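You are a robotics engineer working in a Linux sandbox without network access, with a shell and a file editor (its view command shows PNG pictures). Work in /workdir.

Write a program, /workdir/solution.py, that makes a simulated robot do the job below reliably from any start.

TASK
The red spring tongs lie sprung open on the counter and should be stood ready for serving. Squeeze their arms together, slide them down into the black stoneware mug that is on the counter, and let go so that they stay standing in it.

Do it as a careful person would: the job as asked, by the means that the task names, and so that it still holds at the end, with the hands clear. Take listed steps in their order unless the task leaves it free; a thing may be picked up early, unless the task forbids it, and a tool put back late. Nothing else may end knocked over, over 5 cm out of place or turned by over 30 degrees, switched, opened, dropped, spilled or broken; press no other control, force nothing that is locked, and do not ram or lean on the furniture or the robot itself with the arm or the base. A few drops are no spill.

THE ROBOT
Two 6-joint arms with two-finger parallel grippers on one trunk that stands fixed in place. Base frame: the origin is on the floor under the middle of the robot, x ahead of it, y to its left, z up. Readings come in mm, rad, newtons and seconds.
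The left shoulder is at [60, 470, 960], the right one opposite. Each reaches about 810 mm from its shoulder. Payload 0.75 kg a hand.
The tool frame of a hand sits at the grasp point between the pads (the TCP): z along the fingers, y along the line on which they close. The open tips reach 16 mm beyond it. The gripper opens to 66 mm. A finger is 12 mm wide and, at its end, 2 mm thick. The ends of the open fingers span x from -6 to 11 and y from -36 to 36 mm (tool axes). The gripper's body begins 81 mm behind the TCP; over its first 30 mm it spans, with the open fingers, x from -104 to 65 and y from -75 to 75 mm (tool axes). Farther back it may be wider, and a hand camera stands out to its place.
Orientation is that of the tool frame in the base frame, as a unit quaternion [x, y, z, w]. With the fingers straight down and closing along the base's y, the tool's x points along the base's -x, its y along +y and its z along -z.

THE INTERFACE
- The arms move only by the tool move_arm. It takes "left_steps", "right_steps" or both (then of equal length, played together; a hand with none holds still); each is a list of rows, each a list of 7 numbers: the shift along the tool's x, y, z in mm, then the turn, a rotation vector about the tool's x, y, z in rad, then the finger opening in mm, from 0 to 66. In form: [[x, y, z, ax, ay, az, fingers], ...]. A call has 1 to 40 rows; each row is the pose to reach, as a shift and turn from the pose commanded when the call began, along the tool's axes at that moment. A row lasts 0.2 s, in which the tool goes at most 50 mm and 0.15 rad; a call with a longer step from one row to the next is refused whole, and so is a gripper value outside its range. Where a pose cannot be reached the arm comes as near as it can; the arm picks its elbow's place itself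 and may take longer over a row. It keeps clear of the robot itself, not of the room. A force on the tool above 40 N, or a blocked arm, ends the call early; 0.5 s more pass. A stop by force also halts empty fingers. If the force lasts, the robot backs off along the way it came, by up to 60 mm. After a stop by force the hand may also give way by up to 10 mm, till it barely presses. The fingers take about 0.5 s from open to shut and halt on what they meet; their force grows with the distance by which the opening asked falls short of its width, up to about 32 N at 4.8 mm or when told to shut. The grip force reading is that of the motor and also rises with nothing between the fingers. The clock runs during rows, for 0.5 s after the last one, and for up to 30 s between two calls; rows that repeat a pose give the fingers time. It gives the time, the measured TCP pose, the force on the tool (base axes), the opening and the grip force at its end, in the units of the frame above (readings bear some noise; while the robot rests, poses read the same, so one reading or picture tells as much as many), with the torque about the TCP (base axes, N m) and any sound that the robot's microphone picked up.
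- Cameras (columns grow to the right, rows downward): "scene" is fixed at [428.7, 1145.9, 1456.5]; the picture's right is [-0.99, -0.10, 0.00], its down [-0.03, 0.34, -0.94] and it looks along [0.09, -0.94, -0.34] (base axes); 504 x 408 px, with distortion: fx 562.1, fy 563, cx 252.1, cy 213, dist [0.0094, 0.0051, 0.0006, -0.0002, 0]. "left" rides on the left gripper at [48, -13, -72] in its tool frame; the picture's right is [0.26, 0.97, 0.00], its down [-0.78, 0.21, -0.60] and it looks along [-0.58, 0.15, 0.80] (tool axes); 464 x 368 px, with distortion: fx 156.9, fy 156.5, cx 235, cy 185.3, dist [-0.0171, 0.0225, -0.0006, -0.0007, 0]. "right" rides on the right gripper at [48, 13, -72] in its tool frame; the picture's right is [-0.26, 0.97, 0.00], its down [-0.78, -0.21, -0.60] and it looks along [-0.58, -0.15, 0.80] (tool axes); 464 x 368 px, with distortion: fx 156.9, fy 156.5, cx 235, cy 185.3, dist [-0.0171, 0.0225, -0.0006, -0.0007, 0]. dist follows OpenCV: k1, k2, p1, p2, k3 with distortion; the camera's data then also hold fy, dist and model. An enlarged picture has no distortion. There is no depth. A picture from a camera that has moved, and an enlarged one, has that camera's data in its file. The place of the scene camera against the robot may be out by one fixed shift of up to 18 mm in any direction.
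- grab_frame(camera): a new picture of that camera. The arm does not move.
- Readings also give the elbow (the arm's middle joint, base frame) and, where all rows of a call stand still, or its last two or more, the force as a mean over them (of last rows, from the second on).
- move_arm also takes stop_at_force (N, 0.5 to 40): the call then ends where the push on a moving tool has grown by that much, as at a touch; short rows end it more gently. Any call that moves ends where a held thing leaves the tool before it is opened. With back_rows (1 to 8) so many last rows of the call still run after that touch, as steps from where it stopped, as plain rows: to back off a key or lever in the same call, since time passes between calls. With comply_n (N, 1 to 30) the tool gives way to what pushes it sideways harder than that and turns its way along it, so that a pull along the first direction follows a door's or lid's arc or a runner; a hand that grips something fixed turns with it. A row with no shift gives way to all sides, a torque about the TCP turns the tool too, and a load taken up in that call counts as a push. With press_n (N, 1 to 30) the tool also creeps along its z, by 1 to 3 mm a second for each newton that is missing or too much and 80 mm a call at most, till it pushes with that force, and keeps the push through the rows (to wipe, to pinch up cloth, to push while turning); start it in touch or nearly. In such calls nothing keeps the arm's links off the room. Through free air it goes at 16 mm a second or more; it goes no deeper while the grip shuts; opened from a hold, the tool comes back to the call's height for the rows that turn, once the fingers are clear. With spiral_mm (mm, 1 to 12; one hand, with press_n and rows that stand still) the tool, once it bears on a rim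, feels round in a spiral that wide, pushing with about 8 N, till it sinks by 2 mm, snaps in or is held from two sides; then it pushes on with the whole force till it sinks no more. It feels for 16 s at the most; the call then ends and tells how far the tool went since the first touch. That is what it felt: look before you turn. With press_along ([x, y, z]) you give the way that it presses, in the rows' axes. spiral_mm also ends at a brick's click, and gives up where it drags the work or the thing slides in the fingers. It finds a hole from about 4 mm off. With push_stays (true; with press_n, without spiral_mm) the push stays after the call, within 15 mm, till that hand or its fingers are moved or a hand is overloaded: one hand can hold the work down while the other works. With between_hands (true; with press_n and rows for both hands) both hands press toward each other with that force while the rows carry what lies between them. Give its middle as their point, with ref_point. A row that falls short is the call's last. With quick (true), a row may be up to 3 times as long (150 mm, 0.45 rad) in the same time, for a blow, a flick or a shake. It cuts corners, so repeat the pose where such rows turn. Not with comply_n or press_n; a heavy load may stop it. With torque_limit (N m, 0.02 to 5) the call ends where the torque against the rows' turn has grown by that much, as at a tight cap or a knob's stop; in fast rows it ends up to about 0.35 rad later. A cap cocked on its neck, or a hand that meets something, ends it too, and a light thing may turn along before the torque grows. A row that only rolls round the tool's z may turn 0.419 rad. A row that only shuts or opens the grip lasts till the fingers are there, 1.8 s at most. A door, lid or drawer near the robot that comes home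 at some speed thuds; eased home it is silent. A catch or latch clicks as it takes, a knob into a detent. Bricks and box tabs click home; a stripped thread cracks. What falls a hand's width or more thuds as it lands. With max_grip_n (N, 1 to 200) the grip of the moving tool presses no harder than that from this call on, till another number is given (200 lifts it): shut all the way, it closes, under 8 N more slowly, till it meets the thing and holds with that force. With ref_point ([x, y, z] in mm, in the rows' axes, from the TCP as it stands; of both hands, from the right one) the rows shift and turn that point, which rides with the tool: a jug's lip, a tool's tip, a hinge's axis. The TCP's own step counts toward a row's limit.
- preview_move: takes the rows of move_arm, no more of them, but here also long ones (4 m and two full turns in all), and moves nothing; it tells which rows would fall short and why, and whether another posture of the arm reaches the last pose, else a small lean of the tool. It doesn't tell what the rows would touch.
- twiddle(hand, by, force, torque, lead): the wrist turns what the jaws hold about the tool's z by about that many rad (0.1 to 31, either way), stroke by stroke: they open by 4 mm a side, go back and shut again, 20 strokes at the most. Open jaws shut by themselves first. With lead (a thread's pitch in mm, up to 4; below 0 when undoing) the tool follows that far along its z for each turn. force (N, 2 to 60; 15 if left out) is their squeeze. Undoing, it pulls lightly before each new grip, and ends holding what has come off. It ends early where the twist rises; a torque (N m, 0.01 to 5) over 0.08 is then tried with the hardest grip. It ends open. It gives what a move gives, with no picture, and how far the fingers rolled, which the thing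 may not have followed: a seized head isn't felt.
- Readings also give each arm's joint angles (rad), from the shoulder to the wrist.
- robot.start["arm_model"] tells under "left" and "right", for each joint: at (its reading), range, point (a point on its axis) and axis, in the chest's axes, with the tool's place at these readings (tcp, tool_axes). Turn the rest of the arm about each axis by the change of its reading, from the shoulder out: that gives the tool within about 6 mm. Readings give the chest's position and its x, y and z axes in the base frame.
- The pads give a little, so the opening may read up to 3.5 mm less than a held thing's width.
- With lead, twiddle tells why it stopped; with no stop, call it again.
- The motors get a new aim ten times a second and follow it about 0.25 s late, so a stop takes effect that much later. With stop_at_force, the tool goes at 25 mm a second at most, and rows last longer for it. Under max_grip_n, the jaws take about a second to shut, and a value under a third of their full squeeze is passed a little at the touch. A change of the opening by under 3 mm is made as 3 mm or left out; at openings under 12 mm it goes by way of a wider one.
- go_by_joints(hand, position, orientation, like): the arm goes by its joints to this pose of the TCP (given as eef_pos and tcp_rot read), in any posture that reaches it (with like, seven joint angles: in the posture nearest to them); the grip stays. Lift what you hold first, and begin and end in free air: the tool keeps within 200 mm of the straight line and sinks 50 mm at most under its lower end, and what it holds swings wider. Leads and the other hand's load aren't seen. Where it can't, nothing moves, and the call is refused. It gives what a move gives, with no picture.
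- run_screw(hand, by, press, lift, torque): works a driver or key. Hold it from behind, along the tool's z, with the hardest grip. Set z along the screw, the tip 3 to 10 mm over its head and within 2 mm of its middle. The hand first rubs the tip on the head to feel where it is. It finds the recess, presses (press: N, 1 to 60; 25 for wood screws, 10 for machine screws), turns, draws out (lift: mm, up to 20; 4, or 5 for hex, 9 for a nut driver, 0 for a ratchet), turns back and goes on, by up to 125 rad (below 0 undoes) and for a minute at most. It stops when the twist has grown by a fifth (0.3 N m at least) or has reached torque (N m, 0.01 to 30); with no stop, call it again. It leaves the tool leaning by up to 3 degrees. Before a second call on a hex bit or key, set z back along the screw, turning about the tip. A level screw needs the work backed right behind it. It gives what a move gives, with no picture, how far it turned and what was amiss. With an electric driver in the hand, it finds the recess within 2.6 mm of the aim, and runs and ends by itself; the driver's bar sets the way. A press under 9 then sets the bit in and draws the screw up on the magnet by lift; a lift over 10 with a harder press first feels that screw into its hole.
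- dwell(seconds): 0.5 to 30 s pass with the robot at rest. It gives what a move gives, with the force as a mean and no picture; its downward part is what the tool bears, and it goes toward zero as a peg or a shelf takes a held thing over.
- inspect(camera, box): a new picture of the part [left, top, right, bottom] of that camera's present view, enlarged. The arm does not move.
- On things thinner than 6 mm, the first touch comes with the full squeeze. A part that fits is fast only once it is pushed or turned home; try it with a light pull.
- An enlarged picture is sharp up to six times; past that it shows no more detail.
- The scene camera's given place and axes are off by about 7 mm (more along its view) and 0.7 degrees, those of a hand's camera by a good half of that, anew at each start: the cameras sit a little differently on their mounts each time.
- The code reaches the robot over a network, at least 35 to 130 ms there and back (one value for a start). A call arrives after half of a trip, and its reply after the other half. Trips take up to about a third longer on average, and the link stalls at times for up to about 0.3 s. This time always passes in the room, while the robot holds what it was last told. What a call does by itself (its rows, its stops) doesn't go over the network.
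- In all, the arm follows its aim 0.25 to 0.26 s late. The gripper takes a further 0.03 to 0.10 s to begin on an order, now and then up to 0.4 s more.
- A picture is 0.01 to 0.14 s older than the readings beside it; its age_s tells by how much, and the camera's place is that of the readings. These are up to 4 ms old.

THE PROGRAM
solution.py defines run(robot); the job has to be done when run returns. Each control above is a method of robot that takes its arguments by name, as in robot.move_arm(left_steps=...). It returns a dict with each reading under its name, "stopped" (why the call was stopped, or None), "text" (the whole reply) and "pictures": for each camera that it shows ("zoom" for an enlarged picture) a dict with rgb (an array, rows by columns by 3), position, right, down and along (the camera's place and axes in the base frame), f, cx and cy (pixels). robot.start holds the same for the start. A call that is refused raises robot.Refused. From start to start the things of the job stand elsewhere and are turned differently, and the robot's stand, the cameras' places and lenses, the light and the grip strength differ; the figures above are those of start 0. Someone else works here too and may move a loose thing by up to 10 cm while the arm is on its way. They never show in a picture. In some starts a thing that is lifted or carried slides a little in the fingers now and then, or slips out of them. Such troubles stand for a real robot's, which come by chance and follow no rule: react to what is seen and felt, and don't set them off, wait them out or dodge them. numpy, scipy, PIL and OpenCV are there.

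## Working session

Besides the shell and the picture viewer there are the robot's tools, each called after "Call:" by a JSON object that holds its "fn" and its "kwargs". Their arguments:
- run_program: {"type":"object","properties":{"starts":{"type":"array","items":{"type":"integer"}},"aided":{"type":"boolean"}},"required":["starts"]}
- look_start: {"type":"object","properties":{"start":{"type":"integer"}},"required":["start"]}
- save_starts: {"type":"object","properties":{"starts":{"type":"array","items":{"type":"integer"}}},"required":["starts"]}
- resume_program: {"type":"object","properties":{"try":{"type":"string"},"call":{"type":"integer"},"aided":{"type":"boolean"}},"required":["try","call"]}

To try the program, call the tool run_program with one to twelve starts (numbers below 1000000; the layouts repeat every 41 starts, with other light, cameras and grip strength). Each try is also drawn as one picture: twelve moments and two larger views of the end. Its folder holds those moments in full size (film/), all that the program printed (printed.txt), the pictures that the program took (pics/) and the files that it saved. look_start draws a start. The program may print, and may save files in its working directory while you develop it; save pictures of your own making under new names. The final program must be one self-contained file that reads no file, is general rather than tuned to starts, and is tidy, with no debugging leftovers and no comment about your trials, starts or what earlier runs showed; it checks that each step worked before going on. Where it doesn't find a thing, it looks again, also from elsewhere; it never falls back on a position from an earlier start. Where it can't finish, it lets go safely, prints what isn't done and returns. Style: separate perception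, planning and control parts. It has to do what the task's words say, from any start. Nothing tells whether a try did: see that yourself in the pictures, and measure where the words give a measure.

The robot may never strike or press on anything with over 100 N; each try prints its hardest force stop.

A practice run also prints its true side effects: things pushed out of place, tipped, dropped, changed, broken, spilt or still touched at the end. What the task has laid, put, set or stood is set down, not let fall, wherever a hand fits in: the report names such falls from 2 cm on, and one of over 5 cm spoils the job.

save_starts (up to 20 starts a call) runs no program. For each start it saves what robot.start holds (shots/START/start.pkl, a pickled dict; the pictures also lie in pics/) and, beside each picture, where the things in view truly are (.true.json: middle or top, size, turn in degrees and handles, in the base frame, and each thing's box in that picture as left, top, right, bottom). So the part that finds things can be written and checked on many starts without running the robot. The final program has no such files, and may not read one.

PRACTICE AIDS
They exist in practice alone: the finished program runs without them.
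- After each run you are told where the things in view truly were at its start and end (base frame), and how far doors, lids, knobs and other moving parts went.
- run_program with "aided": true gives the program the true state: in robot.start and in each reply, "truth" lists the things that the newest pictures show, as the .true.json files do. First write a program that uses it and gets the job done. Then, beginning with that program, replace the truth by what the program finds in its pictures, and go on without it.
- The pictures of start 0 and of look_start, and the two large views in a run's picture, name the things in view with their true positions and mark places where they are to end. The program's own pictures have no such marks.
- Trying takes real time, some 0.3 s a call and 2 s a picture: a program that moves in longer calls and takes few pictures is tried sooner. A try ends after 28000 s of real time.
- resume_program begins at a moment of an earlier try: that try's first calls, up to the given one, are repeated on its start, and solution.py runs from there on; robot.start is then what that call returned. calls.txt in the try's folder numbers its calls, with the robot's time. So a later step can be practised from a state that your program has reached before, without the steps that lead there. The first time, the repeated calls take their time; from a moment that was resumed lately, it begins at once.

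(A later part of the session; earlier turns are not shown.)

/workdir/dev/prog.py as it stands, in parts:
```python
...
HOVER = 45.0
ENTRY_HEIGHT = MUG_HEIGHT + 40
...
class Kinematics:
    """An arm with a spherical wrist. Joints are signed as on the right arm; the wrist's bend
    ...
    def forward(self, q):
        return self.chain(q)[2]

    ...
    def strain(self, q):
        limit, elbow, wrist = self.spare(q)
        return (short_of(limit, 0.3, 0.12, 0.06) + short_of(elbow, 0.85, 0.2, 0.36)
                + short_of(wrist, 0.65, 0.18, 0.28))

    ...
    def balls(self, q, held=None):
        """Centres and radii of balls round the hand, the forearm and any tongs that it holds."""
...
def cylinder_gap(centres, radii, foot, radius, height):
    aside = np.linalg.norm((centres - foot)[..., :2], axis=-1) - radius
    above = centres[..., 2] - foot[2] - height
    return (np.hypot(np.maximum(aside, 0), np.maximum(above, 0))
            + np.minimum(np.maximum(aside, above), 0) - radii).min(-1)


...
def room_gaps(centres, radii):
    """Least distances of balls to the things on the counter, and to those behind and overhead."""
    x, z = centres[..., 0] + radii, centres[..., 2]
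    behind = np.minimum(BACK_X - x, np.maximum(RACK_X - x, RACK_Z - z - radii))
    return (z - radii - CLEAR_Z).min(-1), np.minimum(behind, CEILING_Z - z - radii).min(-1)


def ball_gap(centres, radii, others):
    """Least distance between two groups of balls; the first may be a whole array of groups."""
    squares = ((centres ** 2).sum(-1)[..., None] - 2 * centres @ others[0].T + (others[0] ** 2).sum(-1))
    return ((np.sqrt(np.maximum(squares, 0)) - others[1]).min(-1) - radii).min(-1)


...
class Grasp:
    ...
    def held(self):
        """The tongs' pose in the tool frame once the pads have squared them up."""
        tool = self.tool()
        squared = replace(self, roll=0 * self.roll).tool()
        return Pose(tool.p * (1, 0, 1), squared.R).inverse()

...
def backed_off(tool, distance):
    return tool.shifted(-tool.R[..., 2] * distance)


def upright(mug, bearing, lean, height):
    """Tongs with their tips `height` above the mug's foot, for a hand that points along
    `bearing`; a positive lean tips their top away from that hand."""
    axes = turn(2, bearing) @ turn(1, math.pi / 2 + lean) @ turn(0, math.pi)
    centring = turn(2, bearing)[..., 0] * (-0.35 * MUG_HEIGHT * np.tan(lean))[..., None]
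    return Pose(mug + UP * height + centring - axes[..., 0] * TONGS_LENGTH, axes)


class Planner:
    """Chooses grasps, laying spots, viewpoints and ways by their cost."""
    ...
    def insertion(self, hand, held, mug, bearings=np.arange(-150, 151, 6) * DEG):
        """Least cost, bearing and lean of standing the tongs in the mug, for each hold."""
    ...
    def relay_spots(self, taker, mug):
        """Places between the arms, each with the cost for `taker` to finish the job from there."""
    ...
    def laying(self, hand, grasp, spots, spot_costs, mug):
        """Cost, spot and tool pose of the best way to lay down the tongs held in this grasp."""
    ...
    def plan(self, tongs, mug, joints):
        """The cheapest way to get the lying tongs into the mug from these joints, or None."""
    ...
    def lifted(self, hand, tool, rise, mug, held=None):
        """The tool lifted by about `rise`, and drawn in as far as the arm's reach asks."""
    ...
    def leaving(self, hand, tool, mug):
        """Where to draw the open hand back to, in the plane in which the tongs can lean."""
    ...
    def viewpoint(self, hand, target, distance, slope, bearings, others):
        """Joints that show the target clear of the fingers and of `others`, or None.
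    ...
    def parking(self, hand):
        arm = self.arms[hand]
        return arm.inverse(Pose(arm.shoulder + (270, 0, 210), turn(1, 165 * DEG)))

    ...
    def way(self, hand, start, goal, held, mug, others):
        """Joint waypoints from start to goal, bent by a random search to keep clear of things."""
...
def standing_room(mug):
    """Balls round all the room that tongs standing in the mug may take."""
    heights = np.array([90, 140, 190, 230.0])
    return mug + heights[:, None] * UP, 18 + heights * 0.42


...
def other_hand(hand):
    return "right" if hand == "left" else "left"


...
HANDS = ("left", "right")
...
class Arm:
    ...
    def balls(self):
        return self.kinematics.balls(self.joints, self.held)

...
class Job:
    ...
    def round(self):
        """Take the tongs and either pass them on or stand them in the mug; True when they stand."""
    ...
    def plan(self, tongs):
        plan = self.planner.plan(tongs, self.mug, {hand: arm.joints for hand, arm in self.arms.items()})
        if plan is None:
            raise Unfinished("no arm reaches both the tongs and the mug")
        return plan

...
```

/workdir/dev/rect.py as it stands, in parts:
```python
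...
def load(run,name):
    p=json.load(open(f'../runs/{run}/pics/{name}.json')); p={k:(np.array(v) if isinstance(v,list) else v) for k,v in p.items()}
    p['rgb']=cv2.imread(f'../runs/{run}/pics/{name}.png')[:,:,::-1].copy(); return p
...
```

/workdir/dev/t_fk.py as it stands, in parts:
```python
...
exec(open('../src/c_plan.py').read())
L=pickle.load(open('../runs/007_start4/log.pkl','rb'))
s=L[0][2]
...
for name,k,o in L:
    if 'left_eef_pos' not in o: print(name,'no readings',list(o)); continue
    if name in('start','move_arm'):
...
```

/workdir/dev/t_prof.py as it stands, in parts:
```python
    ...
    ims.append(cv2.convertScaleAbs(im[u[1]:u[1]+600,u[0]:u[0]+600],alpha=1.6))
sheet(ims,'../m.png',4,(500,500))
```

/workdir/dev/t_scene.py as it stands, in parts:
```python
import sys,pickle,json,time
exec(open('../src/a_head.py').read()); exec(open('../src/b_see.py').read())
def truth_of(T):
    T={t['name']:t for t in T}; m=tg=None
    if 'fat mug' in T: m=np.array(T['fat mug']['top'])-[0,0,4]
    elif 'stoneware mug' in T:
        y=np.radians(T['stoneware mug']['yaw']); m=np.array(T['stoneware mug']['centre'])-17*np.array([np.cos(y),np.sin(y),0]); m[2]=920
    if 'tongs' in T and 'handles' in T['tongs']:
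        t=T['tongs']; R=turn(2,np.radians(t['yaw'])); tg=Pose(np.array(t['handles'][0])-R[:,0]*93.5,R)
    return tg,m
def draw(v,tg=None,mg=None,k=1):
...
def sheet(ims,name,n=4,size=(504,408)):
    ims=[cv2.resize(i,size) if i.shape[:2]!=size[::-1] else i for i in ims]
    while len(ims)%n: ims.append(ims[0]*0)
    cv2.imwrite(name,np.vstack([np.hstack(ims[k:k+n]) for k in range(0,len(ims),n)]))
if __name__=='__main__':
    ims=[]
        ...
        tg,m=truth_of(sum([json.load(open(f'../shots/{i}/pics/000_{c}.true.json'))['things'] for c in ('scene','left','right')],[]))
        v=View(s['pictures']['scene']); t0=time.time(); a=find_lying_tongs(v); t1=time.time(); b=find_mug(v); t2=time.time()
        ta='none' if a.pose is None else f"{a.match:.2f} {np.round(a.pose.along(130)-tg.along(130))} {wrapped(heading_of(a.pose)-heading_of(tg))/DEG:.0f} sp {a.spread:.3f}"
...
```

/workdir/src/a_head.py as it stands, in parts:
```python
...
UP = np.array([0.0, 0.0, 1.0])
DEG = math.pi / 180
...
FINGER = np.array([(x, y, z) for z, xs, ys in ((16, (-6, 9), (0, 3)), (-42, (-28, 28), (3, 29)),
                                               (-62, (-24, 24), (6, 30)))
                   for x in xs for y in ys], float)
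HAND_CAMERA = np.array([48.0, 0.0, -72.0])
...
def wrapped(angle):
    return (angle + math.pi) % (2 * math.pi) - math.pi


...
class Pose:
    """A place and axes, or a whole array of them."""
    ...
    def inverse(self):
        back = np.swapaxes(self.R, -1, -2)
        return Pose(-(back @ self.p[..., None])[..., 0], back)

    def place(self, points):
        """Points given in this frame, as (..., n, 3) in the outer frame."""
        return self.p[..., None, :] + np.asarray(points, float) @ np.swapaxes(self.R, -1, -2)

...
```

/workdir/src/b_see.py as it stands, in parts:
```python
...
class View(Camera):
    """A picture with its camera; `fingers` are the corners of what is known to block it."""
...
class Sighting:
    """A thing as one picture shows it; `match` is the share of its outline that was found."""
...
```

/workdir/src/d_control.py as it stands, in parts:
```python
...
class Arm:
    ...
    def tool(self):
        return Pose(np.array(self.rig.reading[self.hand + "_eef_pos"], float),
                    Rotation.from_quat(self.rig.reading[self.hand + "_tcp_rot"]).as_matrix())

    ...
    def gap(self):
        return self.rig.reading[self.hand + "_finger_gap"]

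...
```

```bash
cd /workdir/dev; sed -i "s#^exec(open('../src/a_head.py').read()); exec(open('../src/b_see.py').read())#exec(open('prog.py').read())#" t_scene.py; cat > t_plan.py <<'E'
from t_scene import *
def stats(P,h,w,held,m,others):
    c,r=P.arms[h].balls(w,held); lo,be=room_gaps(c,r)
    return f"[low{lo.min():.0f} beh{be.min():.0f} oth{ball_gap(c,r,others).min():.0f} mug{cylinder_gap(c,r,m,90,92).min():.0f} x{P.arms[h].forward(w).p[:,0].min():.0f} z{P.arms[h].forward(w).p[:,2].max():.0f}]"
for i in (map(int,sys.argv[1:]) if len(sys.argv)>1 else range(31)):
    s=pickle.load(open(f'../shots/{i}/start.pkl','rb'))
    tg,m=truth_of(sum([json.load(open(f'../shots/{i}/pics/000_{c}.true.json'))['things'] for c in ('scene','left','right')],[]))
    P=Planner({h:Kinematics(s['arm_model'][h],np.array(s['chest position'])) for h in HANDS})
    out=f'{i} '; t0=time.time()
    for leg in range(3):
        J={h:P.parking(h) for h in HANDS}
        p=P.plan(tg,m,J)
        if p is None: out+='NONE'; break
        g=p.grasp; h=p.hand; o=other_hand(h); A=P.arms[h]; others=P.arms[o].balls(J[o]); tool=tg@g.tool()
        out+=f'| {h[0]} s{g.station:.0f} p{g.pitch/DEG:.0f} r{g.roll/DEG:.0f} f{g.flip/3:.0f} '
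        ab=P.lifted(h,backed_off(tool,HOVER),75,m); w=P.way(h,J[h],A.inverse(ab),None,m,others); #out+=stats(P,h,w,None,m,others)
        up=P.lifted(h,tool,105,m,g.held()); out+=f'up{(up.p-tool.p).round()}'
        if not p.relay:
            c,b,l=P.insertion(h,g.held(),m)
            q=A.inverse(upright(m,b,l,ENTRY_HEIGHT)@g.held().inverse())
            w=P.way(h,A.inverse(up),q,g.held(),m,others); out+=stats(P,h,w,g.held(),m,others)
            out+=f' INS c{c:.1f} b{b/DEG:.0f} l{l/DEG:.0f}'
            v=P.viewpoint(o,m+UP*150,320,32*DEG,b+np.array([-90,90])*DEG,A.balls(q,g.held()))
            if v is None: out+=' NOVIEW'; break
            d=m+UP*150-P.arms[o].forward(v).place([HAND_CAMERA])[0]
            out+=f' view d{np.linalg.norm(d):.0f} rel{wrapped(math.atan2(d[1],d[0])-b)/DEG:.0f}'
            bt=upright(m,b,l,4)@g.held().inverse(); lv=P.leaving(h,bt,m)
            out+=f' leave{(lv.p-bt.p).round()} gap{ball_gap(*A.balls(A.inverse(lv)),standing_room(m)):.0f} st{A.strain(A.inverse(lv)):.0f}'
            break
        c,tg,tool=P.laying(h,g,*P.relay_spots(o,m),m)
        w=P.way(h,A.inverse(up),A.inverse(P.lifted(h,backed_off(tool,HOVER),75,m,g.held())),g.held(),m,others); out+=stats(P,h,w,g.held(),m,others)
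    print(out,f'{time.time()-t0:.1f}s')
E
python3 t_plan.py
```

```text
0 | l s110 p25 r0 f0 up[-18.   9. 105.][low-1 beh73 oth297 mug109 x365 z1071]| r s95 p-10 r0 f1 up[-12. -16. 105.][low-1 beh-28 oth356 mug38 x379 z1226] INS c6.7 b12 l-8 view d464 rel-66 leave[-110.  -23.   41.] gap12 st0 2.7s
1 | l s110 p5 r0 f0 up[  0.   0. 105.][low-1 beh92 oth367 mug33 x410 z1202] INS c0.0 b-96 l4 view d320 rel108 leave[ 16. 150.  55.] gap21 st0 0.6s
2 | l s95 p-5 r14 f1 up[-43.  13. 105.][low-1 beh44 oth314 mug37 x520 z1218] INS c3.0 b-30 l-8 view d320 rel90 leave[-98.  56.  41.] gap18 st0 0.6s
3 | r s110 p20 r0 f0 up[-15. -13. 105.][low-1 beh108 oth427 mug35 x478 z1205] INS c0.0 b-42 l4 view d384 rel-30 leave[-98.  88.  48.] gap6 st0 0.6s
4 | l s110 p15 r0 f0 up[-19.   7. 105.][low-1 beh29 oth406 mug36 x506 z1204] INS c0.4 b-72 l0 view d320 rel96 leave[-41. 125.  48.] gap14 st0 0.6s
5 | l s110 p30 r-7 f0 up[-16.  11. 105.][low-1 beh70 oth269 mug38 x377 z1086]| r s110 p0 r0 f1 up[-13. -15. 105.][low-1 beh37 oth370 mug35 x382 z1203] INS c1.1 b6 l0 view d320 rel-60 leave[-131.  -14.   48.] gap12 st0 2.3s
6 | l s110 p5 r0 f0 up[  0.   0. 105.][low-1 beh37 oth352 mug37 x514 z1202] INS c2.5 b-72 l-4 view d320 rel90 leave[-41. 125.  48.] gap20 st0 0.6s
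7 | l s110 p-20 r0 f1 up[  0.   0. 105.][low-1 beh113 oth355 mug58 x387 z1075]| r s110 p20 r0 f0 up[-25. -37. 105.][low-1 beh115 oth321 mug36 x369 z1205] INS c0.0 b-12 l4 view d320 rel-66 leave[-129.   27.   48.] gap6 st0 1.8s
8 | r s110 p30 r-7 f0 up[-22. -40. 105.][low-1 beh72 oth242 mug37 x346 z1209] INS c0.0 b48 l4 view d384 rel-90 leave[-88. -98.  48.] gap10 st0 0.9s
9 | r s110 p10 r0 f0 up[-55. -51. 105.][low-1 beh105 oth439 mug36 x405 z1203] INS c0.0 b-36 l4 view d464 rel-36 leave[-122.   88.   55.] gap22 st0 0.9s
10 | l s110 p-25 r0 f1 up[-18.  10. 105.][low-1 beh47 oth324 mug61 x388 z1075]| r s110 p15 r0 f0 up[-27. -36. 105.][low-1 beh57 oth347 mug36 x373 z1203] INS c0.9 b6 l-4 view d320 rel-66 leave[-131.  -14.   48.] gap21 st0 2.1s
11 | l s110 p-25 r0 f1 up[-40.  20. 105.][low-1 beh53 oth324 mug56 x388 z1076]| r s110 p15 r0 f0 up[-27. -36. 105.][low-1 beh115 oth346 mug37 x373 z1204] INS c0.0 b-18 l4 view d320 rel-48 leave[-143.   46.   55.] gap22 st0 1.9s
12 | l s95 p30 r0 f0 up[-41.  19. 105.][low-1 beh-10 oth269 mug69 x373 z1069]| r s95 p-5 r0 f1 up[-13. -15. 105.][low-1 beh-23 oth365 mug33 x378 z1217] INS c2.2 b48 l-4 view d464 rel-90 leave[-88. -98.  48.] gap19 st0 2.4s
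13 | r s95 p30 r7 f0 up[-26. -37. 105.][low-1 beh82 oth337 mug32 x403 z1224] INS c0.0 b-6 l4 view d320 rel-84 leave[-131.   14.   48.] gap7 st0 0.7s
14 | l s110 p10 r0 f0 up[  0.   0. 105.][low-1 beh111 oth292 mug38 x465 z1201] INS c3.9 b-78 l-8 view d320 rel90 leave[-23. 110.  41.] gap13 st0 0.6s
15 | l s110 p30 r7 f1 up[-15.  13. 105.][low-1 beh125 oth269 mug58 x378 z1078]| r s110 p0 r0 f1 up[-13. -15. 105.][low-1 beh40 oth370 mug36 x382 z1202] INS c0.7 b66 l4 view d384 rel-102 leave[ -61. -137.   55.] gap21 st0 2.4s
16 | l s110 p-5 r14 f0 up[-41.  19. 105.][low-1 beh81 oth399 mug127 x367 z1099]| r s110 p25 r0 f0 up[-24. -38. 105.][low-1 beh108 oth287 mug36 x370 z1205] INS c0.0 b-12 l4 view d320 rel-66 leave[-129.   27.   48.] gap7 st0 2.0s
17 | l s95 p-5 r-7 f1 up[-41.  17. 105.][low-1 beh56 oth336 mug34 x536 z1215] INS c2.3 b-24 l-4 view d320 rel84 leave[-111.   49.   70.] gap12 st0 0.6s
18 | r s95 p30 r-7 f0 up[-41. -63. 105.][low-1 beh81 oth278 mug36 x379 z1224] INS c0.0 b54 l4 view d320 rel-96 leave[ -77. -106.   48.] gap7 st0 1.0s
19 | l s95 p0 r0 f1 up[  0.   0. 105.][low-1 beh114 oth310 mug34 x392 z1215] INS c2.4 b-24 l-8 view d320 rel90 leave[-103.   46.   41.] gap10 st0 0.6s
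20 | l s95 p-5 r7 f1 up[-37.  25. 105.][low-1 beh96 oth253 mug38 x464 z1223] INS c3.5 b-36 l-8 view d320 rel90 leave[-91.  66.  41.] gap15 st0 0.6s
21 | l s95 p-10 r0 f1 up[-37.  25. 105.][low-1 beh93 oth267 mug37 x467 z1219] INS c2.6 b-30 l0 view d320 rel90 leave[-114.   66.   48.] gap11 st0 0.6s
22 | l s110 p20 r-7 f0 up[-39.  22. 105.][low-1 beh33 oth317 mug34 x518 z1200] INS c4.5 b-24 l-12 view d320 rel84 leave[-86.  38.  34.] gap10 st0 0.7s
23 | l s110 p-20 r0 f1 up[-35.  29. 105.][low-1 beh125 oth355 mug50 x387 z1075]| r s110 p20 r0 f0 up[-25. -37. 105.][low-1 beh115 oth321 mug37 x369 z1205] INS c0.0 b-6 l4 view d320 rel-72 leave[-131.   14.   48.] gap6 st0 2.5s
24 | l s95 p0 r0 f1 up[  0.   0. 105.][low-1 beh117 oth259 mug38 x433 z1216] INS c5.1 b-78 l-12 view d320 rel90 leave[-23. 110.  41.] gap19 st0 0.9s
25 | l s110 p-20 r0 f1 up[-14.  14. 105.][low-1 beh144 oth355 mug67 x388 z1073]| r s110 p25 r0 f0 up[-11. -16. 105.][low-1 beh99 oth296 mug37 x389 z1205] INS c0.0 b-12 l4 view d320 rel-60 leave[-129.   27.   48.] gap7 st0 2.6s
26 | l s110 p5 r14 f1 up[-42.  17. 105.][low-1 beh38 oth385 mug35 x521 z1203] INS c0.8 b-72 l0 view d320 rel90 leave[-41. 125.  48.] gap20 st0 0.8s
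27 | l s110 p5 r0 f0 up[  0.   0. 105.][low-1 beh73 oth394 mug37 x477 z1202] INS c0.0 b-84 l4 view d320 rel102 leave[-16. 150.  55.] gap21 st0 0.8s
28 | l s110 p5 r0 f0 up[  0.   0. 105.][low-1 beh115 oth400 mug38 x414 z1203] INS c0.0 b-90 l4 view d320 rel108 leave[  0. 150.  55.] gap21 st0 0.9s
29 | l s95 p5 r0 f0 up[  0.   0. 105.][low-1 beh48 oth412 mug36 x429 z1213] INS c6.5 b-60 l-12 view d320 rel90 leave[-56.  98.  41.] gap20 st0 1.0s
30 | l s110 p-5 r0 f0 up[-16.  12. 105.][low-1 beh115 oth396 mug98 x367 z1073]| r s110 p25 r0 f0 up[-24. -38. 105.][low-1 beh77 oth287 mug36 x370 z1204] INS c0.8 b60 l-4 view d320 rel-90 leave[ -61. -105.   70.] gap10 st0 2.1s
```

Call:
{"fn": "run_program", "kwargs": {"starts": [4,3,7], "aided": true}}

```text
start 4: the program ran to its end; ended at 75 s after 40 calls; force stops 0; side effects: none; picture: runs/009_start4/film.png
truly, at the start (base frame, mm): tongs middle [607.0, 283.0, 935.0], turned -26.0 degrees; fat mug top [508.0, 5.0, 924.0], turned -98.0 degrees; stoneware mug middle [506.0, -12.0, 966.0], turned -98.0 degrees
truly, at the end (base frame, mm): tongs middle [493.0, 2.0, 1067.0], turned -45.0 degrees; fat mug top [508.0, 5.0, 924.0], turned -98.0 degrees; left front burner knob middle [430.0, -675.0, 935.0], turned to 0.0 degrees (shut 0.0, open 240.0); left back burner knob middle [540.0, -675.0, 935.0], turned to 0.0 degrees (shut 0.0, open 240.0); right front burner knob middle [430.0, -785.0, 935.0], turned to 0.0 degrees (shut 0.0, open 240.0)
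truly, parts that move: left front burner knob turns from 0 (shut) to 240 (open) degrees: 0 at the start, 0 to 0 on the way, 0 at the end; left back burner knob turns from 0 (shut) to 240 (open) degrees: 0 at the start, 0 to 0 on the way, 0 at the end; right back burner knob turns from 0 (shut) to 240 (open) degrees: 0 at the start, 0 to 0 on the way, 0 at the end; top cutlery drawer slides from 0 (shut) to 420 (open) mm: 0 at the start, 0 to 0 on the way, 0 at the end; coffee drawer slides from 0 (shut) to 420 (open) mm: 0 at the start, 0 to 0 on the way, 0 at the end; right front burner knob turns from 0 (shut) to 240 (open) degrees: 0 at the start, 0 to 0 on the way, 0 at the end
Done: the tongs stand in the mug.

start 3: the program ran to its end; ended at 82 s after 49 calls; force stops 0; side effects: none; picture: runs/009_start3/film.png
truly, at the start (base frame, mm): tongs middle [505.0, -67.0, 935.0], turned 16.0 degrees; fat mug top [495.0, -266.0, 924.0], turned -142.0 degrees; stoneware mug middle [482.0, -276.0, 966.0], turned -142.0 degrees; coffee drawer middle [536.0, 553.0, 747.0], slid to 0.0 (shut 0.0, open 420.0); pod drawer middle [744.0, 643.0, 1194.0], slid to 0.0 (shut 0.0, open 85.0); wine glass middle [765.0, 490.0, 1373.0], turned -180.0 degrees
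truly, at the end (base frame, mm): tongs middle [502.0, -283.0, 1068.0], turned 158.0 degrees; fat mug top [495.0, -266.0, 924.0], turned -142.0 degrees; stoneware mug middle [482.0, -277.0, 966.0], turned -142.0 degrees; left front burner knob middle [430.0, -775.0, 935.0], turned to 0.0 degrees (shut 0.0, open 240.0); left back burner knob middle [540.0, -775.0, 935.0], turned to 0.0 degrees (shut 0.0, open 240.0)
truly, parts that move: coffee drawer slides from 0 (shut) to 420 (open) mm: 0 at the start, 0 to 0 on the way, 0 at the end; pod drawer slides from 0 (shut) to 85 (open) mm: 0 at the start, 0 to 0 on the way, 0 at the end; top cutlery drawer slides from 0 (shut) to 420 (open) mm: 0 at the start, 0 to 0 on the way, 0 at the end; left front burner knob turns from 0 (shut) to 240 (open) degrees: 0 at the start, 0 to 0 on the way, 0 at the end; left back burner knob turns from 0 (shut) to 240 (open) degrees: 0 at the start, 0 to 0 on the way, 0 at the end
Done: the tongs stand in the mug.

start 7: the program ran to its end; ended at 164 s after 98 calls; force stops 0; side effects: none; picture: runs/009_start7/film.png
truly, at the start (base frame, mm): tongs middle [472.0, 177.0, 935.0], turned 177.0 degrees; stoneware mug middle [502.0, -136.0, 966.0], turned 98.0 degrees
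truly, at the end (base frame, mm): tongs middle [501.0, -181.0, 1060.0], turned 87.0 degrees; fat mug top [504.0, -152.0, 924.0], turned 98.0 degrees; left front burner knob middle [430.0, -725.0, 935.0], turned to 0.0 degrees (shut 0.0, open 240.0); left back burner knob middle [540.0, -725.0, 935.0], turned to 0.0 degrees (shut 0.0, open 240.0); stoneware mug middle [502.0, -135.0, 966.0], turned 98.0 degrees
truly, parts that move: left front burner knob turns from 0 (shut) to 240 (open) degrees: 0 at the start, 0 to 0 on the way, 0 at the end; top cutlery drawer slides from 0 (shut) to 420 (open) mm: 0 at the start, 0 to 0 on the way, 0 at the end; left back burner knob turns from 0 (shut) to 240 (open) degrees: 0 at the start, 0 to 0 on the way, 0 at the end; coffee drawer slides from 0 (shut) to 420 (open) mm: 0 at the start, 0 to 0 on the way, 0 at the end; right front burner knob turns from 0 (shut) to 240 (open) degrees: 0 at the start, 0 to 0 on the way, 0 at the end
Starting over: the tongs moved away from under the hand.
Done: the tongs stand in the mug.
```

```bash
cd /workdir/runs; cat 009_start4/events.txt | cut -c1-150; grep -v follow 009_start7/events.txt | cut -c1-150
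```

```text
[1] find_mug scene grab 0.52 [ 457. -254.  943.] lean [ 0. -1.] err [ -51. -259.   23.] 0.4s
[2] find_mug scene insp 0.48 [ 436. -241.  946.] lean [ 1. -2.] err [ -72. -246.   26.] 0.1s
[3] find_mug left grab 0.31 [815. 529. 895.] lean [1. 0.] err [307. 524. -25.] 0.1s
[4] find_mug right grab 0.88 [506. -13. 926.] lean [1. 0.] err [ -2. -18.   6.] 0.2s
[5] find_mug right insp 0.74 [503. -16. 929.] lean [-0.  1.] err [ -5. -21.   9.] 0.1s
[6] find_lying_tongs scene grab 0.78 [545. 294. 956.] dir [ 0.89 -0.46 -0.02] sp 0.107 err [-27.  10.  21.] 0.5s
[7] find_lying_tongs scene insp 0.69 [538. 299. 961.] dir [ 0.89 -0.46 -0.03] sp 0.102 err [-34.  15.  26.] 0.6s
[7] plan left s110 p5 r0 f0 relay False
[8] follow right [ 327. -474. 1177.] err [-3.1 -4.1  7.2] q [-0.  -0.4  1.6 -0.   1.7 -0. ] F15 gap 65.9 t7.6
[9] follow left [ 530.  300. 1055.] err [-0.  -0.1 -4.9] q [-0.3  0.5  0.9 -0.   1.7  0.1] F23 gap 65.9 t10.8
[10] find_lying_tongs left grab 0.73 [577. 290. 948.] dir [ 0.92 -0.4  -0.04] sp 0.111 err [ 5.  6. 13.] 0.5s
[10] plan left s110 p15 r0 f0 relay False
[11] follow left [ 545.  309. 1066.] err [ 2.9  0.1 -6. ] q [-0.3  0.4  1.  -0.2  1.6  0.1] F21 gap 65.9 t13.6
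[12] find_lying_tongs left grab 0.70 [578. 290. 941.] dir [ 0.91 -0.4   0.01] sp 0.114 err [6. 6. 6.] 0.4s
[12] plan left s110 p15 r0 f0 relay False
[13] follow left [583. 299. 997.] err [-1.4  0.5  7.2] q [-0.2  0.5  1.1 -0.3  1.3  0.2] F7 gap 65.9 t16.6
[14] track_lying_tongs left grab 0.61 [584. 284. 936.] dir [ 0.91 -0.4   0.02] sp 0.110 err [12. -0.  1.] 0.1s
[15] follow left [596. 285. 962.] err [ 1.6 -0.1  1.1] q [-0.2  0.6  1.1 -0.3  1.3  0.2] F13 gap 65.9 t18.3
[16] track_lying_tongs left grab 0.61 [581. 283. 928.] dir [ 0.91 -0.41 -0.01] sp 0.107 err [ 9. -1. -7.] 0.1s
[17] follow left [596. 281. 942.] err [0.8 3.1 7.4] q [-0.3  0.6  1.1 -0.2  1.2  0.2] F21 gap 65.2 t20.0
[18] track_lying_tongs left grab 0.76 [583. 281. 936.] dir [ 0.91 -0.42  0.  ] sp 0.109 err [11. -3.  1.] 0.1s
[19] grip left gap 11.2 20.2
[20] follow left [ 578.  286. 1032.] err [ -1.   -5.  -13.3] q [-0.3  0.6  0.9 -0.2  1.5  0.1] F10 gap 11.2 t25.3
[22] follow left [ 494.  -14. 1209.] err [-3.6 -0.8  5.5] q [-1.   0.5  0.9  0.9  0.7  2.2] F5 gap 11.2 t36.1
[23] follow right [ 423. -180. 1216.] err [ 3.1  3.9 -5.9] q [ 0.4  0.1  1.1  0.6  1.4 -0.7] F18 gap 65.9 t41.0
[24] find_mug right insp 0.73 [501.  -8. 915.] lean [ 1. -0.] err [ -7. -13.  -5.] 0.1s
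[24] track_held_tongs right insp 0.72 [ 507.  -13. 1221.] dir [-0.01 -0.07 -1.  ] sp -0.014 err [  3. -11. -12.] 0.2s
[24] watch tips [  1. -16. 140.] felt [ -3.  -1. 136.] true [-10. -13. 147.] tilt 93
[25] follow left [ 500.   -2. 1198.] err [ 1.4 -1.3 -2.7] q [-1.   0.4  1.   0.9  0.7  2.2] F26 gap 11.2 t42.9
[26] find_mug right insp 0.72 [500.  -9. 916.] lean [ 1. -0.] err [ -8. -14.  -4.] 0.1s
[26] track_held_tongs right insp 0.78 [ 510.   -7. 1212.] dir [-0.04 -0.04 -1.  ] sp -0.014 err [  0. -18. -10.] 0.2s
[26] watch tips [ -1.  -5. 130.] felt [ -3.  13. 126.] true [  1.   3. 136.] tilt 91
[27] follow left [ 501.    4. 1170.] err [ 1.1  1.1 -1.7] q [-1.   0.4  1.1  1.   0.6  2.1] F25 gap 11.2 t44.8
[28] find_mug right insp 0.68 [500. -10. 917.] lean [ 1. -0.] err [ -8. -15.  -3.] 0.1s
[28] track_held_tongs right insp 0.68 [ 510.   -2. 1183.] dir [-0.02 -0.01 -1.  ] sp -0.013 err [ -2. -19. -11.] 0.2s
[28] watch tips [ 5.  7. 99.] felt [-1. 19. 98.] true [  3.   9. 108.] tilt 91
[29] follow left [ 493.   -2. 1149.] err [-4.2  1.8  6.1] q [-1.   0.4  1.2  1.1  0.6  2. ] F5 gap 11.2 t47.0
[30] find_mug right insp 0.60 [503. -10. 914.] lean [1. 1.] err [ -5. -15.  -6.] 0.1s
[30] track_held_tongs right insp 0.68 [ 503.   -6. 1162.] dir [-0.03 -0.01 -1.  ] sp -0.012 err [ -1. -17. -11.] 0.2s
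[30] watch tips [-6.  0. 82.] felt [-9. 13. 78.] true [-5.  3. 87.] tilt 91
[31] follow left [ 498.   -2. 1100.] err [ 2.  -0.2  2.2] q [-1.   0.4  1.3  1.4  0.6  1.7] F5 gap 11.2 t49.3
[32] find_mug right insp 0.82 [497. -15. 921.] lean [2. 1.] err [-11. -20.   1.] 0.2s
[32] track_held_tongs right insp 0.60 [ 499.  -18. 1114.] dir [-0.01 -0.02 -1.  ] sp -0.012 err [-10. -31.  -9.] 0.1s
[32] watch tips [ 0. -6. 26.] felt [-1. 12. 28.] true [-2.  3. 37.] tilt 92
[33] follow left [ 503.    4. 1076.] err [ 1.2  1.7 -1.5] q [-1.   0.4  1.4  1.4  0.5  1.6] F4 gap 11.2 t51.2
[34] grip left gap 65.9 0.1
[35] follow left [ 381.   58. 1127.] err [-2.1  0.4  2.4] q [-1.2  0.   1.8  1.4  0.7  1.6] F17 gap 65.9 t58.1
[36] find_mug scene insp 0.49 [461. -12. 955.] lean [ 0. -0.] err [-47. -17.  35.] 0.1s
[36] find_standing_tongs scene insp 0.34 [ 482.   -9. 1121.] dir [-0.09  0.01 -1.  ] sp 0.100 err [-16. -26.  22.] 0.2s
[37] find_mug left insp 0.69 [501.  -3. 931.] lean [-1.  2.] err [-7. -8. 11.] 0.1s
[37] find_standing_tongs left insp 0.62 [ 512.    2. 1104.] dir [-0.   -0.06 -1.  ] sp 0.110 err [ 14. -15.   5.] 0.2s
[39] follow left [ 329.  470. 1174.] err [-1.3  0.   4.5] q [-0.  -0.4  1.6  0.   1.7 -0. ] F14 gap 65.9 t70.1
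[40] follow right [ 325. -471. 1174.] err [-4.8 -1.3  4.1] q [ 0.  -0.4  1.6 -0.   1.7 -0. ] F15 gap 65.9 t74.9
[1] find_mug scene grab 0.72 [ 498. -116.  930.] lean [0. 0.] 0.3s
[2] find_mug scene insp 0.59 [ 493. -105.  934.] lean [1. 0.] 0.1s
[3] find_mug left grab 0.46 [749.  88. 889.] lean [-3.  0.] 0.2s
[4] find_mug left insp 0.32 [735.  89. 895.] lean [-3.  1.] 0.1s
[5] find_mug right grab 0.77 [ 504. -170.  925.] lean [-0.  1.] 0.2s
[6] find_mug right insp 0.67 [ 498. -171.  930.] lean [-1.  2.] 0.1s
[7] find_lying_tongs scene grab 0.88 [500. 220. 949.] dir [-1.    0.05 -0.01] sp 0.113 err [-5. 30. 14.] 0.4s
[8] find_lying_tongs scene insp 0.75 [503. 213. 943.] dir [-1.    0.03 -0.02] sp 0.113 err [-2. 23.  8.] 0.5s
[8] plan left s110 p-15 r0 f1 relay True
[11] find_lying_tongs left grab 0.71 [489. 190. 957.] dir [-1.    0.02 -0.01] sp 0.110 err [-16.   0.  22.] 0.3s
[11] plan left s110 p-15 r0 f1 relay True
[13] track_lying_tongs left grab 0.00  0.0s
[16] find_mug scene grab 0.56 [ 400. -309.  926.] lean [-2. -1.] 0.4s
[17] find_mug scene insp 0.31 [ 385. -271.  941.] lean [1. 1.] 0.1s
[18] find_mug left grab 0.35 [382. 272. 941.] lean [1. 1.] 0.1s
[19] find_mug right grab 0.44 [ 415. -473.  949.] lean [-0.  1.] err [ -89. -321.   29.] 0.2s
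[20] find_mug scene grab 0.55 [ 400. -308.  927.] lean [-3. -0.] err [-104. -156.    7.] 0.3s
[21] find_mug scene insp 0.33 [ 385. -271.  941.] lean [1. 1.] err [-119. -119.   21.] 0.1s
[23] find_mug left grab 0.54 [ 761. -252.  897.] lean [ 0. -0.] err [ 257. -100.  -23.] 0.2s
[24] find_mug left insp 0.33 [ 736. -260.  894.] lean [ 0. -1.] err [ 232. -108.  -26.] 0.1s
[27] find_mug right grab 0.86 [ 499. -169.  922.] lean [2. 2.] err [ -5. -17.   2.] 0.4s
[28] find_mug right insp 0.83 [ 500. -170.  926.] lean [-0.  2.] err [ -4. -18.   6.] 0.2s
[29] find_lying_tongs scene grab 0.26 [468. 263. 941.] dir [0.86 0.52 0.01] sp 0.112 err [-49.  -6.   6.] 0.7s
[30] find_lying_tongs left grab 0.86 [529. 271. 950.] dir [-0.93 -0.36 -0.02] sp 0.116 err [12.  2. 15.] 0.1s
[31] find_lying_tongs left insp 0.75 [530. 269. 947.] dir [-0.93 -0.36 -0.03] sp 0.108 err [13. -0. 12.] 0.4s
[31] plan left s110 p-15 r0 f1 relay True
[34] find_lying_tongs left grab 0.72 [522. 267. 943.] dir [-0.93 -0.36  0.04] sp 0.111 err [ 5. -2.  8.] 0.3s
[34] plan left s110 p-15 r0 f1 relay True
[36] track_lying_tongs left grab 0.79 [511. 266. 944.] dir [-0.93 -0.36  0.02] sp 0.108 err [-6. -3.  9.] 0.1s
[38] track_lying_tongs left grab 0.86 [519. 271. 937.] dir [-0.93 -0.36  0.02] sp 0.107 err [2. 2. 2.] 0.1s
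[40] track_lying_tongs left grab 0.84 [520. 272. 936.] dir [-0.93 -0.36  0.01] sp 0.109 err [3. 3. 1.] 0.1s
[42] track_lying_tongs left grab 0.78 [525. 274. 934.] dir [-0.93 -0.37  0.01] sp 0.109 err [ 8.  5. -1.] 0.1s
[43] grip left gap 11.5 33.0
[49] grip left gap 65.5 0.0
[53] find_mug scene grab 0.56 [ 402. -324.  922.] lean [-2. -1.] err [-102. -172.    2.] 0.4s
[54] find_mug scene insp 0.31 [ 389. -286.  936.] lean [1. 1.] err [-115. -134.   16.] 0.1s
[55] find_mug left grab 0.44 [461. 176. 923.] lean [ 1. -1.] err [-43. 328.   3.] 0.1s
[56] find_mug right grab 0.42 [ 456. -457.  898.] lean [-0.  0.] err [ -48. -305.  -22.] 0.2s
[57] find_mug scene grab 0.55 [ 401. -317.  924.] lean [-2. -0.] err [-103. -165.    4.] 0.3s
[58] find_mug scene insp 0.32 [ 389. -288.  935.] lean [1. 1.] err [-115. -136.   15.] 0.1s
[60] find_mug left grab 0.57 [ 804. -291.  878.] lean [1. 1.] err [ 300. -139.  -42.] 0.2s
[61] find_mug left insp 0.25 [ 790. -272.  885.] lean [ 1. -2.] err [ 286. -120.  -35.] 0.0s
[64] find_mug right grab 0.84 [ 501. -166.  921.] lean [ 1. -0.] err [ -3. -14.   1.] 0.4s
[65] find_mug right insp 0.83 [ 499. -171.  926.] lean [0. 2.] err [ -5. -19.   6.] 0.1s
[66] find_lying_tongs scene grab 0.85 [391.  61. 946.] dir [0.3  0.95 0.01] sp 0.106 err [-4. 30. 11.] 0.2s
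[67] find_lying_tongs scene insp 0.66 [395.  47. 936.] dir [0.31 0.95 0.01] sp 0.110 err [ 0. 16.  1.] 0.4s
[67] plan right s110 p25 r0 f0 relay False
[69] find_lying_tongs right grab 0.84 [400.  22. 935.] dir [0.32 0.95 0.02] sp 0.110 err [ 5. -9. -0.] 0.4s
[69] plan right s110 p25 r0 f0 relay False
[71] track_lying_tongs right grab 0.80 [399.  23. 933.] dir [ 0.31  0.95 -0.01] sp 0.111 err [ 4. -8. -2.] 0.1s
[73] track_lying_tongs right grab 0.65 [403.  34. 934.] dir [0.32 0.95 0.01] sp 0.117 err [ 8.  3. -1.] 0.1s
[75] track_lying_tongs right grab 0.64 [402.  36. 935.] dir [ 0.32  0.95 -0.  ] sp 0.114 err [ 7.  5. -0.] 0.1s
[76] grip right gap 11.1 33.6
[80] find_mug left insp 0.75 [ 505. -151.  938.] lean [1. 2.] err [ 1.  1. 18.] 0.1s
[80] track_held_tongs left insp 0.57 [ 515. -163. 1242.] dir [-0.06 -0.03 -1.  ] sp -0.015 err [ 6. -4. 11.] 0.1s
[80] watch tips [ -1. -20. 137.] felt [ -5.   4. 134.] true [  5.  -1. 145.] tilt 88
[82] find_mug left insp 0.75 [ 505. -152.  938.] lean [1. 2.] err [ 1.  0. 18.] 0.1s
[82] track_held_tongs left insp 0.56 [ 518. -143. 1237.] dir [-0.08 -0.03 -1.  ] sp -0.014 err [ 4. -4. 10.] 0.1s
[82] watch tips [ -2.   0. 134.] felt [ -7.  24. 131.] true [  7.  24. 141.] tilt 86
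[84] find_mug left insp 0.73 [ 504. -150.  940.] lean [0. 2.] err [ 0.  2. 20.] 0.1s
[84] track_held_tongs left insp 0.61 [ 516. -142. 1205.] dir [-0.09 -0.02 -1.  ] sp -0.015 err [ 2. -6. 11.] 0.1s
[84] watch tips [-3.  0. 99.] felt [-7. 25. 98.] true [  6.  27. 108.] tilt 86
[86] find_mug left insp 0.59 [ 505. -148.  937.] lean [ 1. -0.] err [ 1.  4. 17.] 0.1s
[86] track_held_tongs left insp 0.57 [ 514. -142. 1179.] dir [-0.1   0.04 -0.99] sp -0.014 err [ 2. -5. 12.] 0.1s
[86] watch tips [-8. 12. 77.] felt [-8. 25. 71.] true [ 5. 26. 81.] tilt 86
[88] find_mug left insp 0.72 [ 505. -152.  938.] lean [1. 2.] err [ 1.  0. 18.] 0.1s
[88] track_held_tongs left insp 0.55 [ 517. -153. 1175.] dir [-0.08  0.03 -1.  ] sp -0.014 err [ 3. -7. 14.] 0.1s
[88] watch tips [-2.  2. 71.] felt [-2. 15. 66.] true [ 8. 15. 75.] tilt 87
[90] find_mug left insp 0.75 [ 504. -149.  940.] lean [0. 2.] err [ 0.  3. 20.] 0.1s
[90] track_held_tongs left insp 0.59 [ 516. -159. 1135.] dir [-0.09  0.07 -0.99] sp -0.011 err [  3. -11.  13.] 0.1s
[90] watch tips [-2.  0. 30.] felt [-1. 13. 26.] true [ 8. 10. 36.] tilt 88
[92] grip right gap 65.9 0.0
[94] find_mug scene insp 0.76 [ 497. -115.  931.] lean [0. 1.] err [-7. 37. 11.] 0.1s
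[94] find_standing_tongs scene insp 0.37 [ 521. -200. 1076.] dir [-0.13  0.51 -0.85] sp 0.109 err [ 17. -27. -18.] 0.2s
[95] find_mug left insp 0.72 [ 505. -150.  940.] lean [0. 2.] err [ 1.  2. 20.] 0.1s
[95] find_standing_tongs left insp 0.59 [ 505. -157. 1107.] dir [ 0.01 -0.02 -1.  ] sp 0.106 err [ 1. 16. 13.] 0.2s
```

View /workdir/runs/009_start7/film.png

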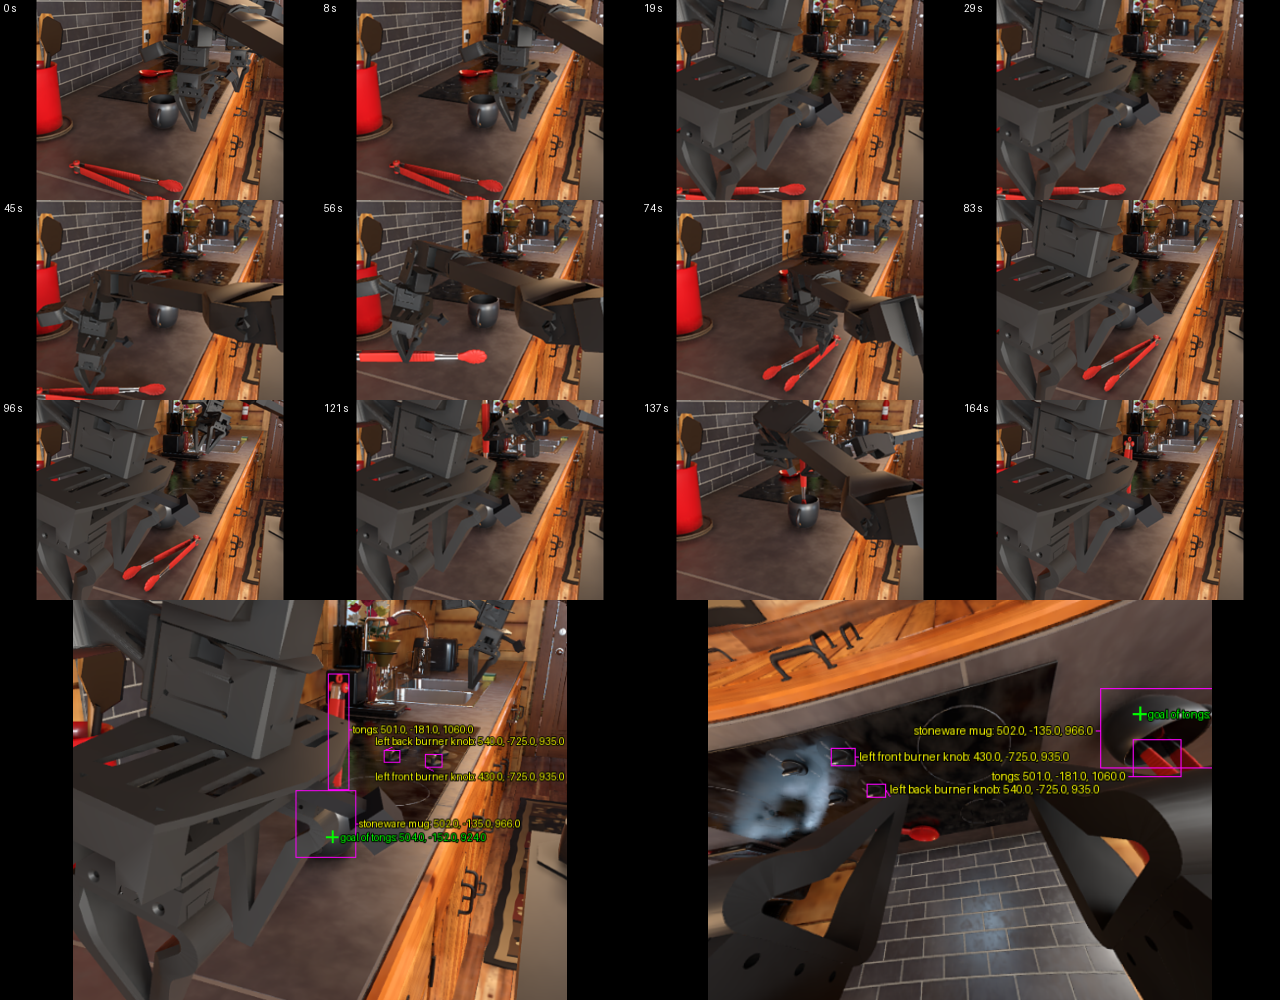

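```bash
cd /workdir/dev; cat > t_cam.py <<'E'
from t_scene import *
print([tuple(pickle.load(open(f'../shots/{i}/start.pkl','rb'))['pictures']['scene']['position'].round().astype(int).tolist()) for i in range(31)])
E
python3 t_cam.py
cat > show.py <<'E'
from t_scene import *
def load(run):
    import glob
    return pickle.load(open(glob.glob(f'../runs/{run}*')[0]+'/log.pkl','rb'))
def view_at(L,i):
    n,k,o=L[i]; cam=k['camera']; pic=list(o['pictures'].values())[0] if n=='inspect' else o['pictures'][cam]
    r=[x[2] for x in L[:i+1] if 'left_eef_pos' in x[2]][-1]; f=[]
    if cam!='scene':
        t=Pose(np.array(r[cam+'_eef_pos']),Rotation.from_quat(r[cam+'_tcp_rot']).as_matrix())
        f=[t.place((FINGER+(0,r[cam+'_finger_gap']/2,0))*(1,s,1)) for s in (-1,1)]
    return View(pic,f)
def drawn(L,i,k=1):
    v=view_at(L,i); tg=mg=None; txt=f'{i} {L[i][1]["camera"]}'
    for name,a,p,match,sp in L[i][2].get('fits',[]):
        s=Sighting(None if p is None else Pose(*p),match,sp); txt+=f' {name.split("_")[1][:4]} {match:.2f}'
        if 'mug' in name: mg=s
        else: tg=s
    im=draw(v,tg,mg,k); cv2.putText(im,txt,(5,15),0,0.5,(0,255,0),1); return im
if __name__=='__main__':
    ims=[]; k=int(sys.argv[1]); n=int(sys.argv[2])
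    for a in sys.argv[3:]:
        run,idx=a.split(':'); L=load(run)
        for i in idx.split(','): ims.append(drawn(L,int(i),k))
    sheet(ims,'../m.png',n,(464*k,374*k))
E
python3 show.py 2 2 009_start4:24,5 009_start7:82,28
```

```text
[(429, 1146, 1456), (769, -853, 1348), (-350, 1238, 1302), (-261, -332, 1273), (-16, 699, 1247), (509, 768, 1242), (798, -496, 1246), (198, 663, 1331), (766, -585, 1391), (-271, -435, 1208), (533, -680, 1220), (716, 1127, 1269), (892, -583, 1241), (254, -678, 1280), (530, 870, 1267), (-500, -552, 1444), (330, -598, 1417), (728, -537, 1198), (825, -533, 1305), (-403, 432, 1272), (729, -554, 1243), (-329, 769, 1394), (632, 1208, 1259), (269, -595, 1312), (314, -652, 1348), (167, -718, 1232), (866, -814, 1378), (46, -855, 1237), (385, -566, 1227), (694, -476, 1298), (440, 784, 1256)]
```

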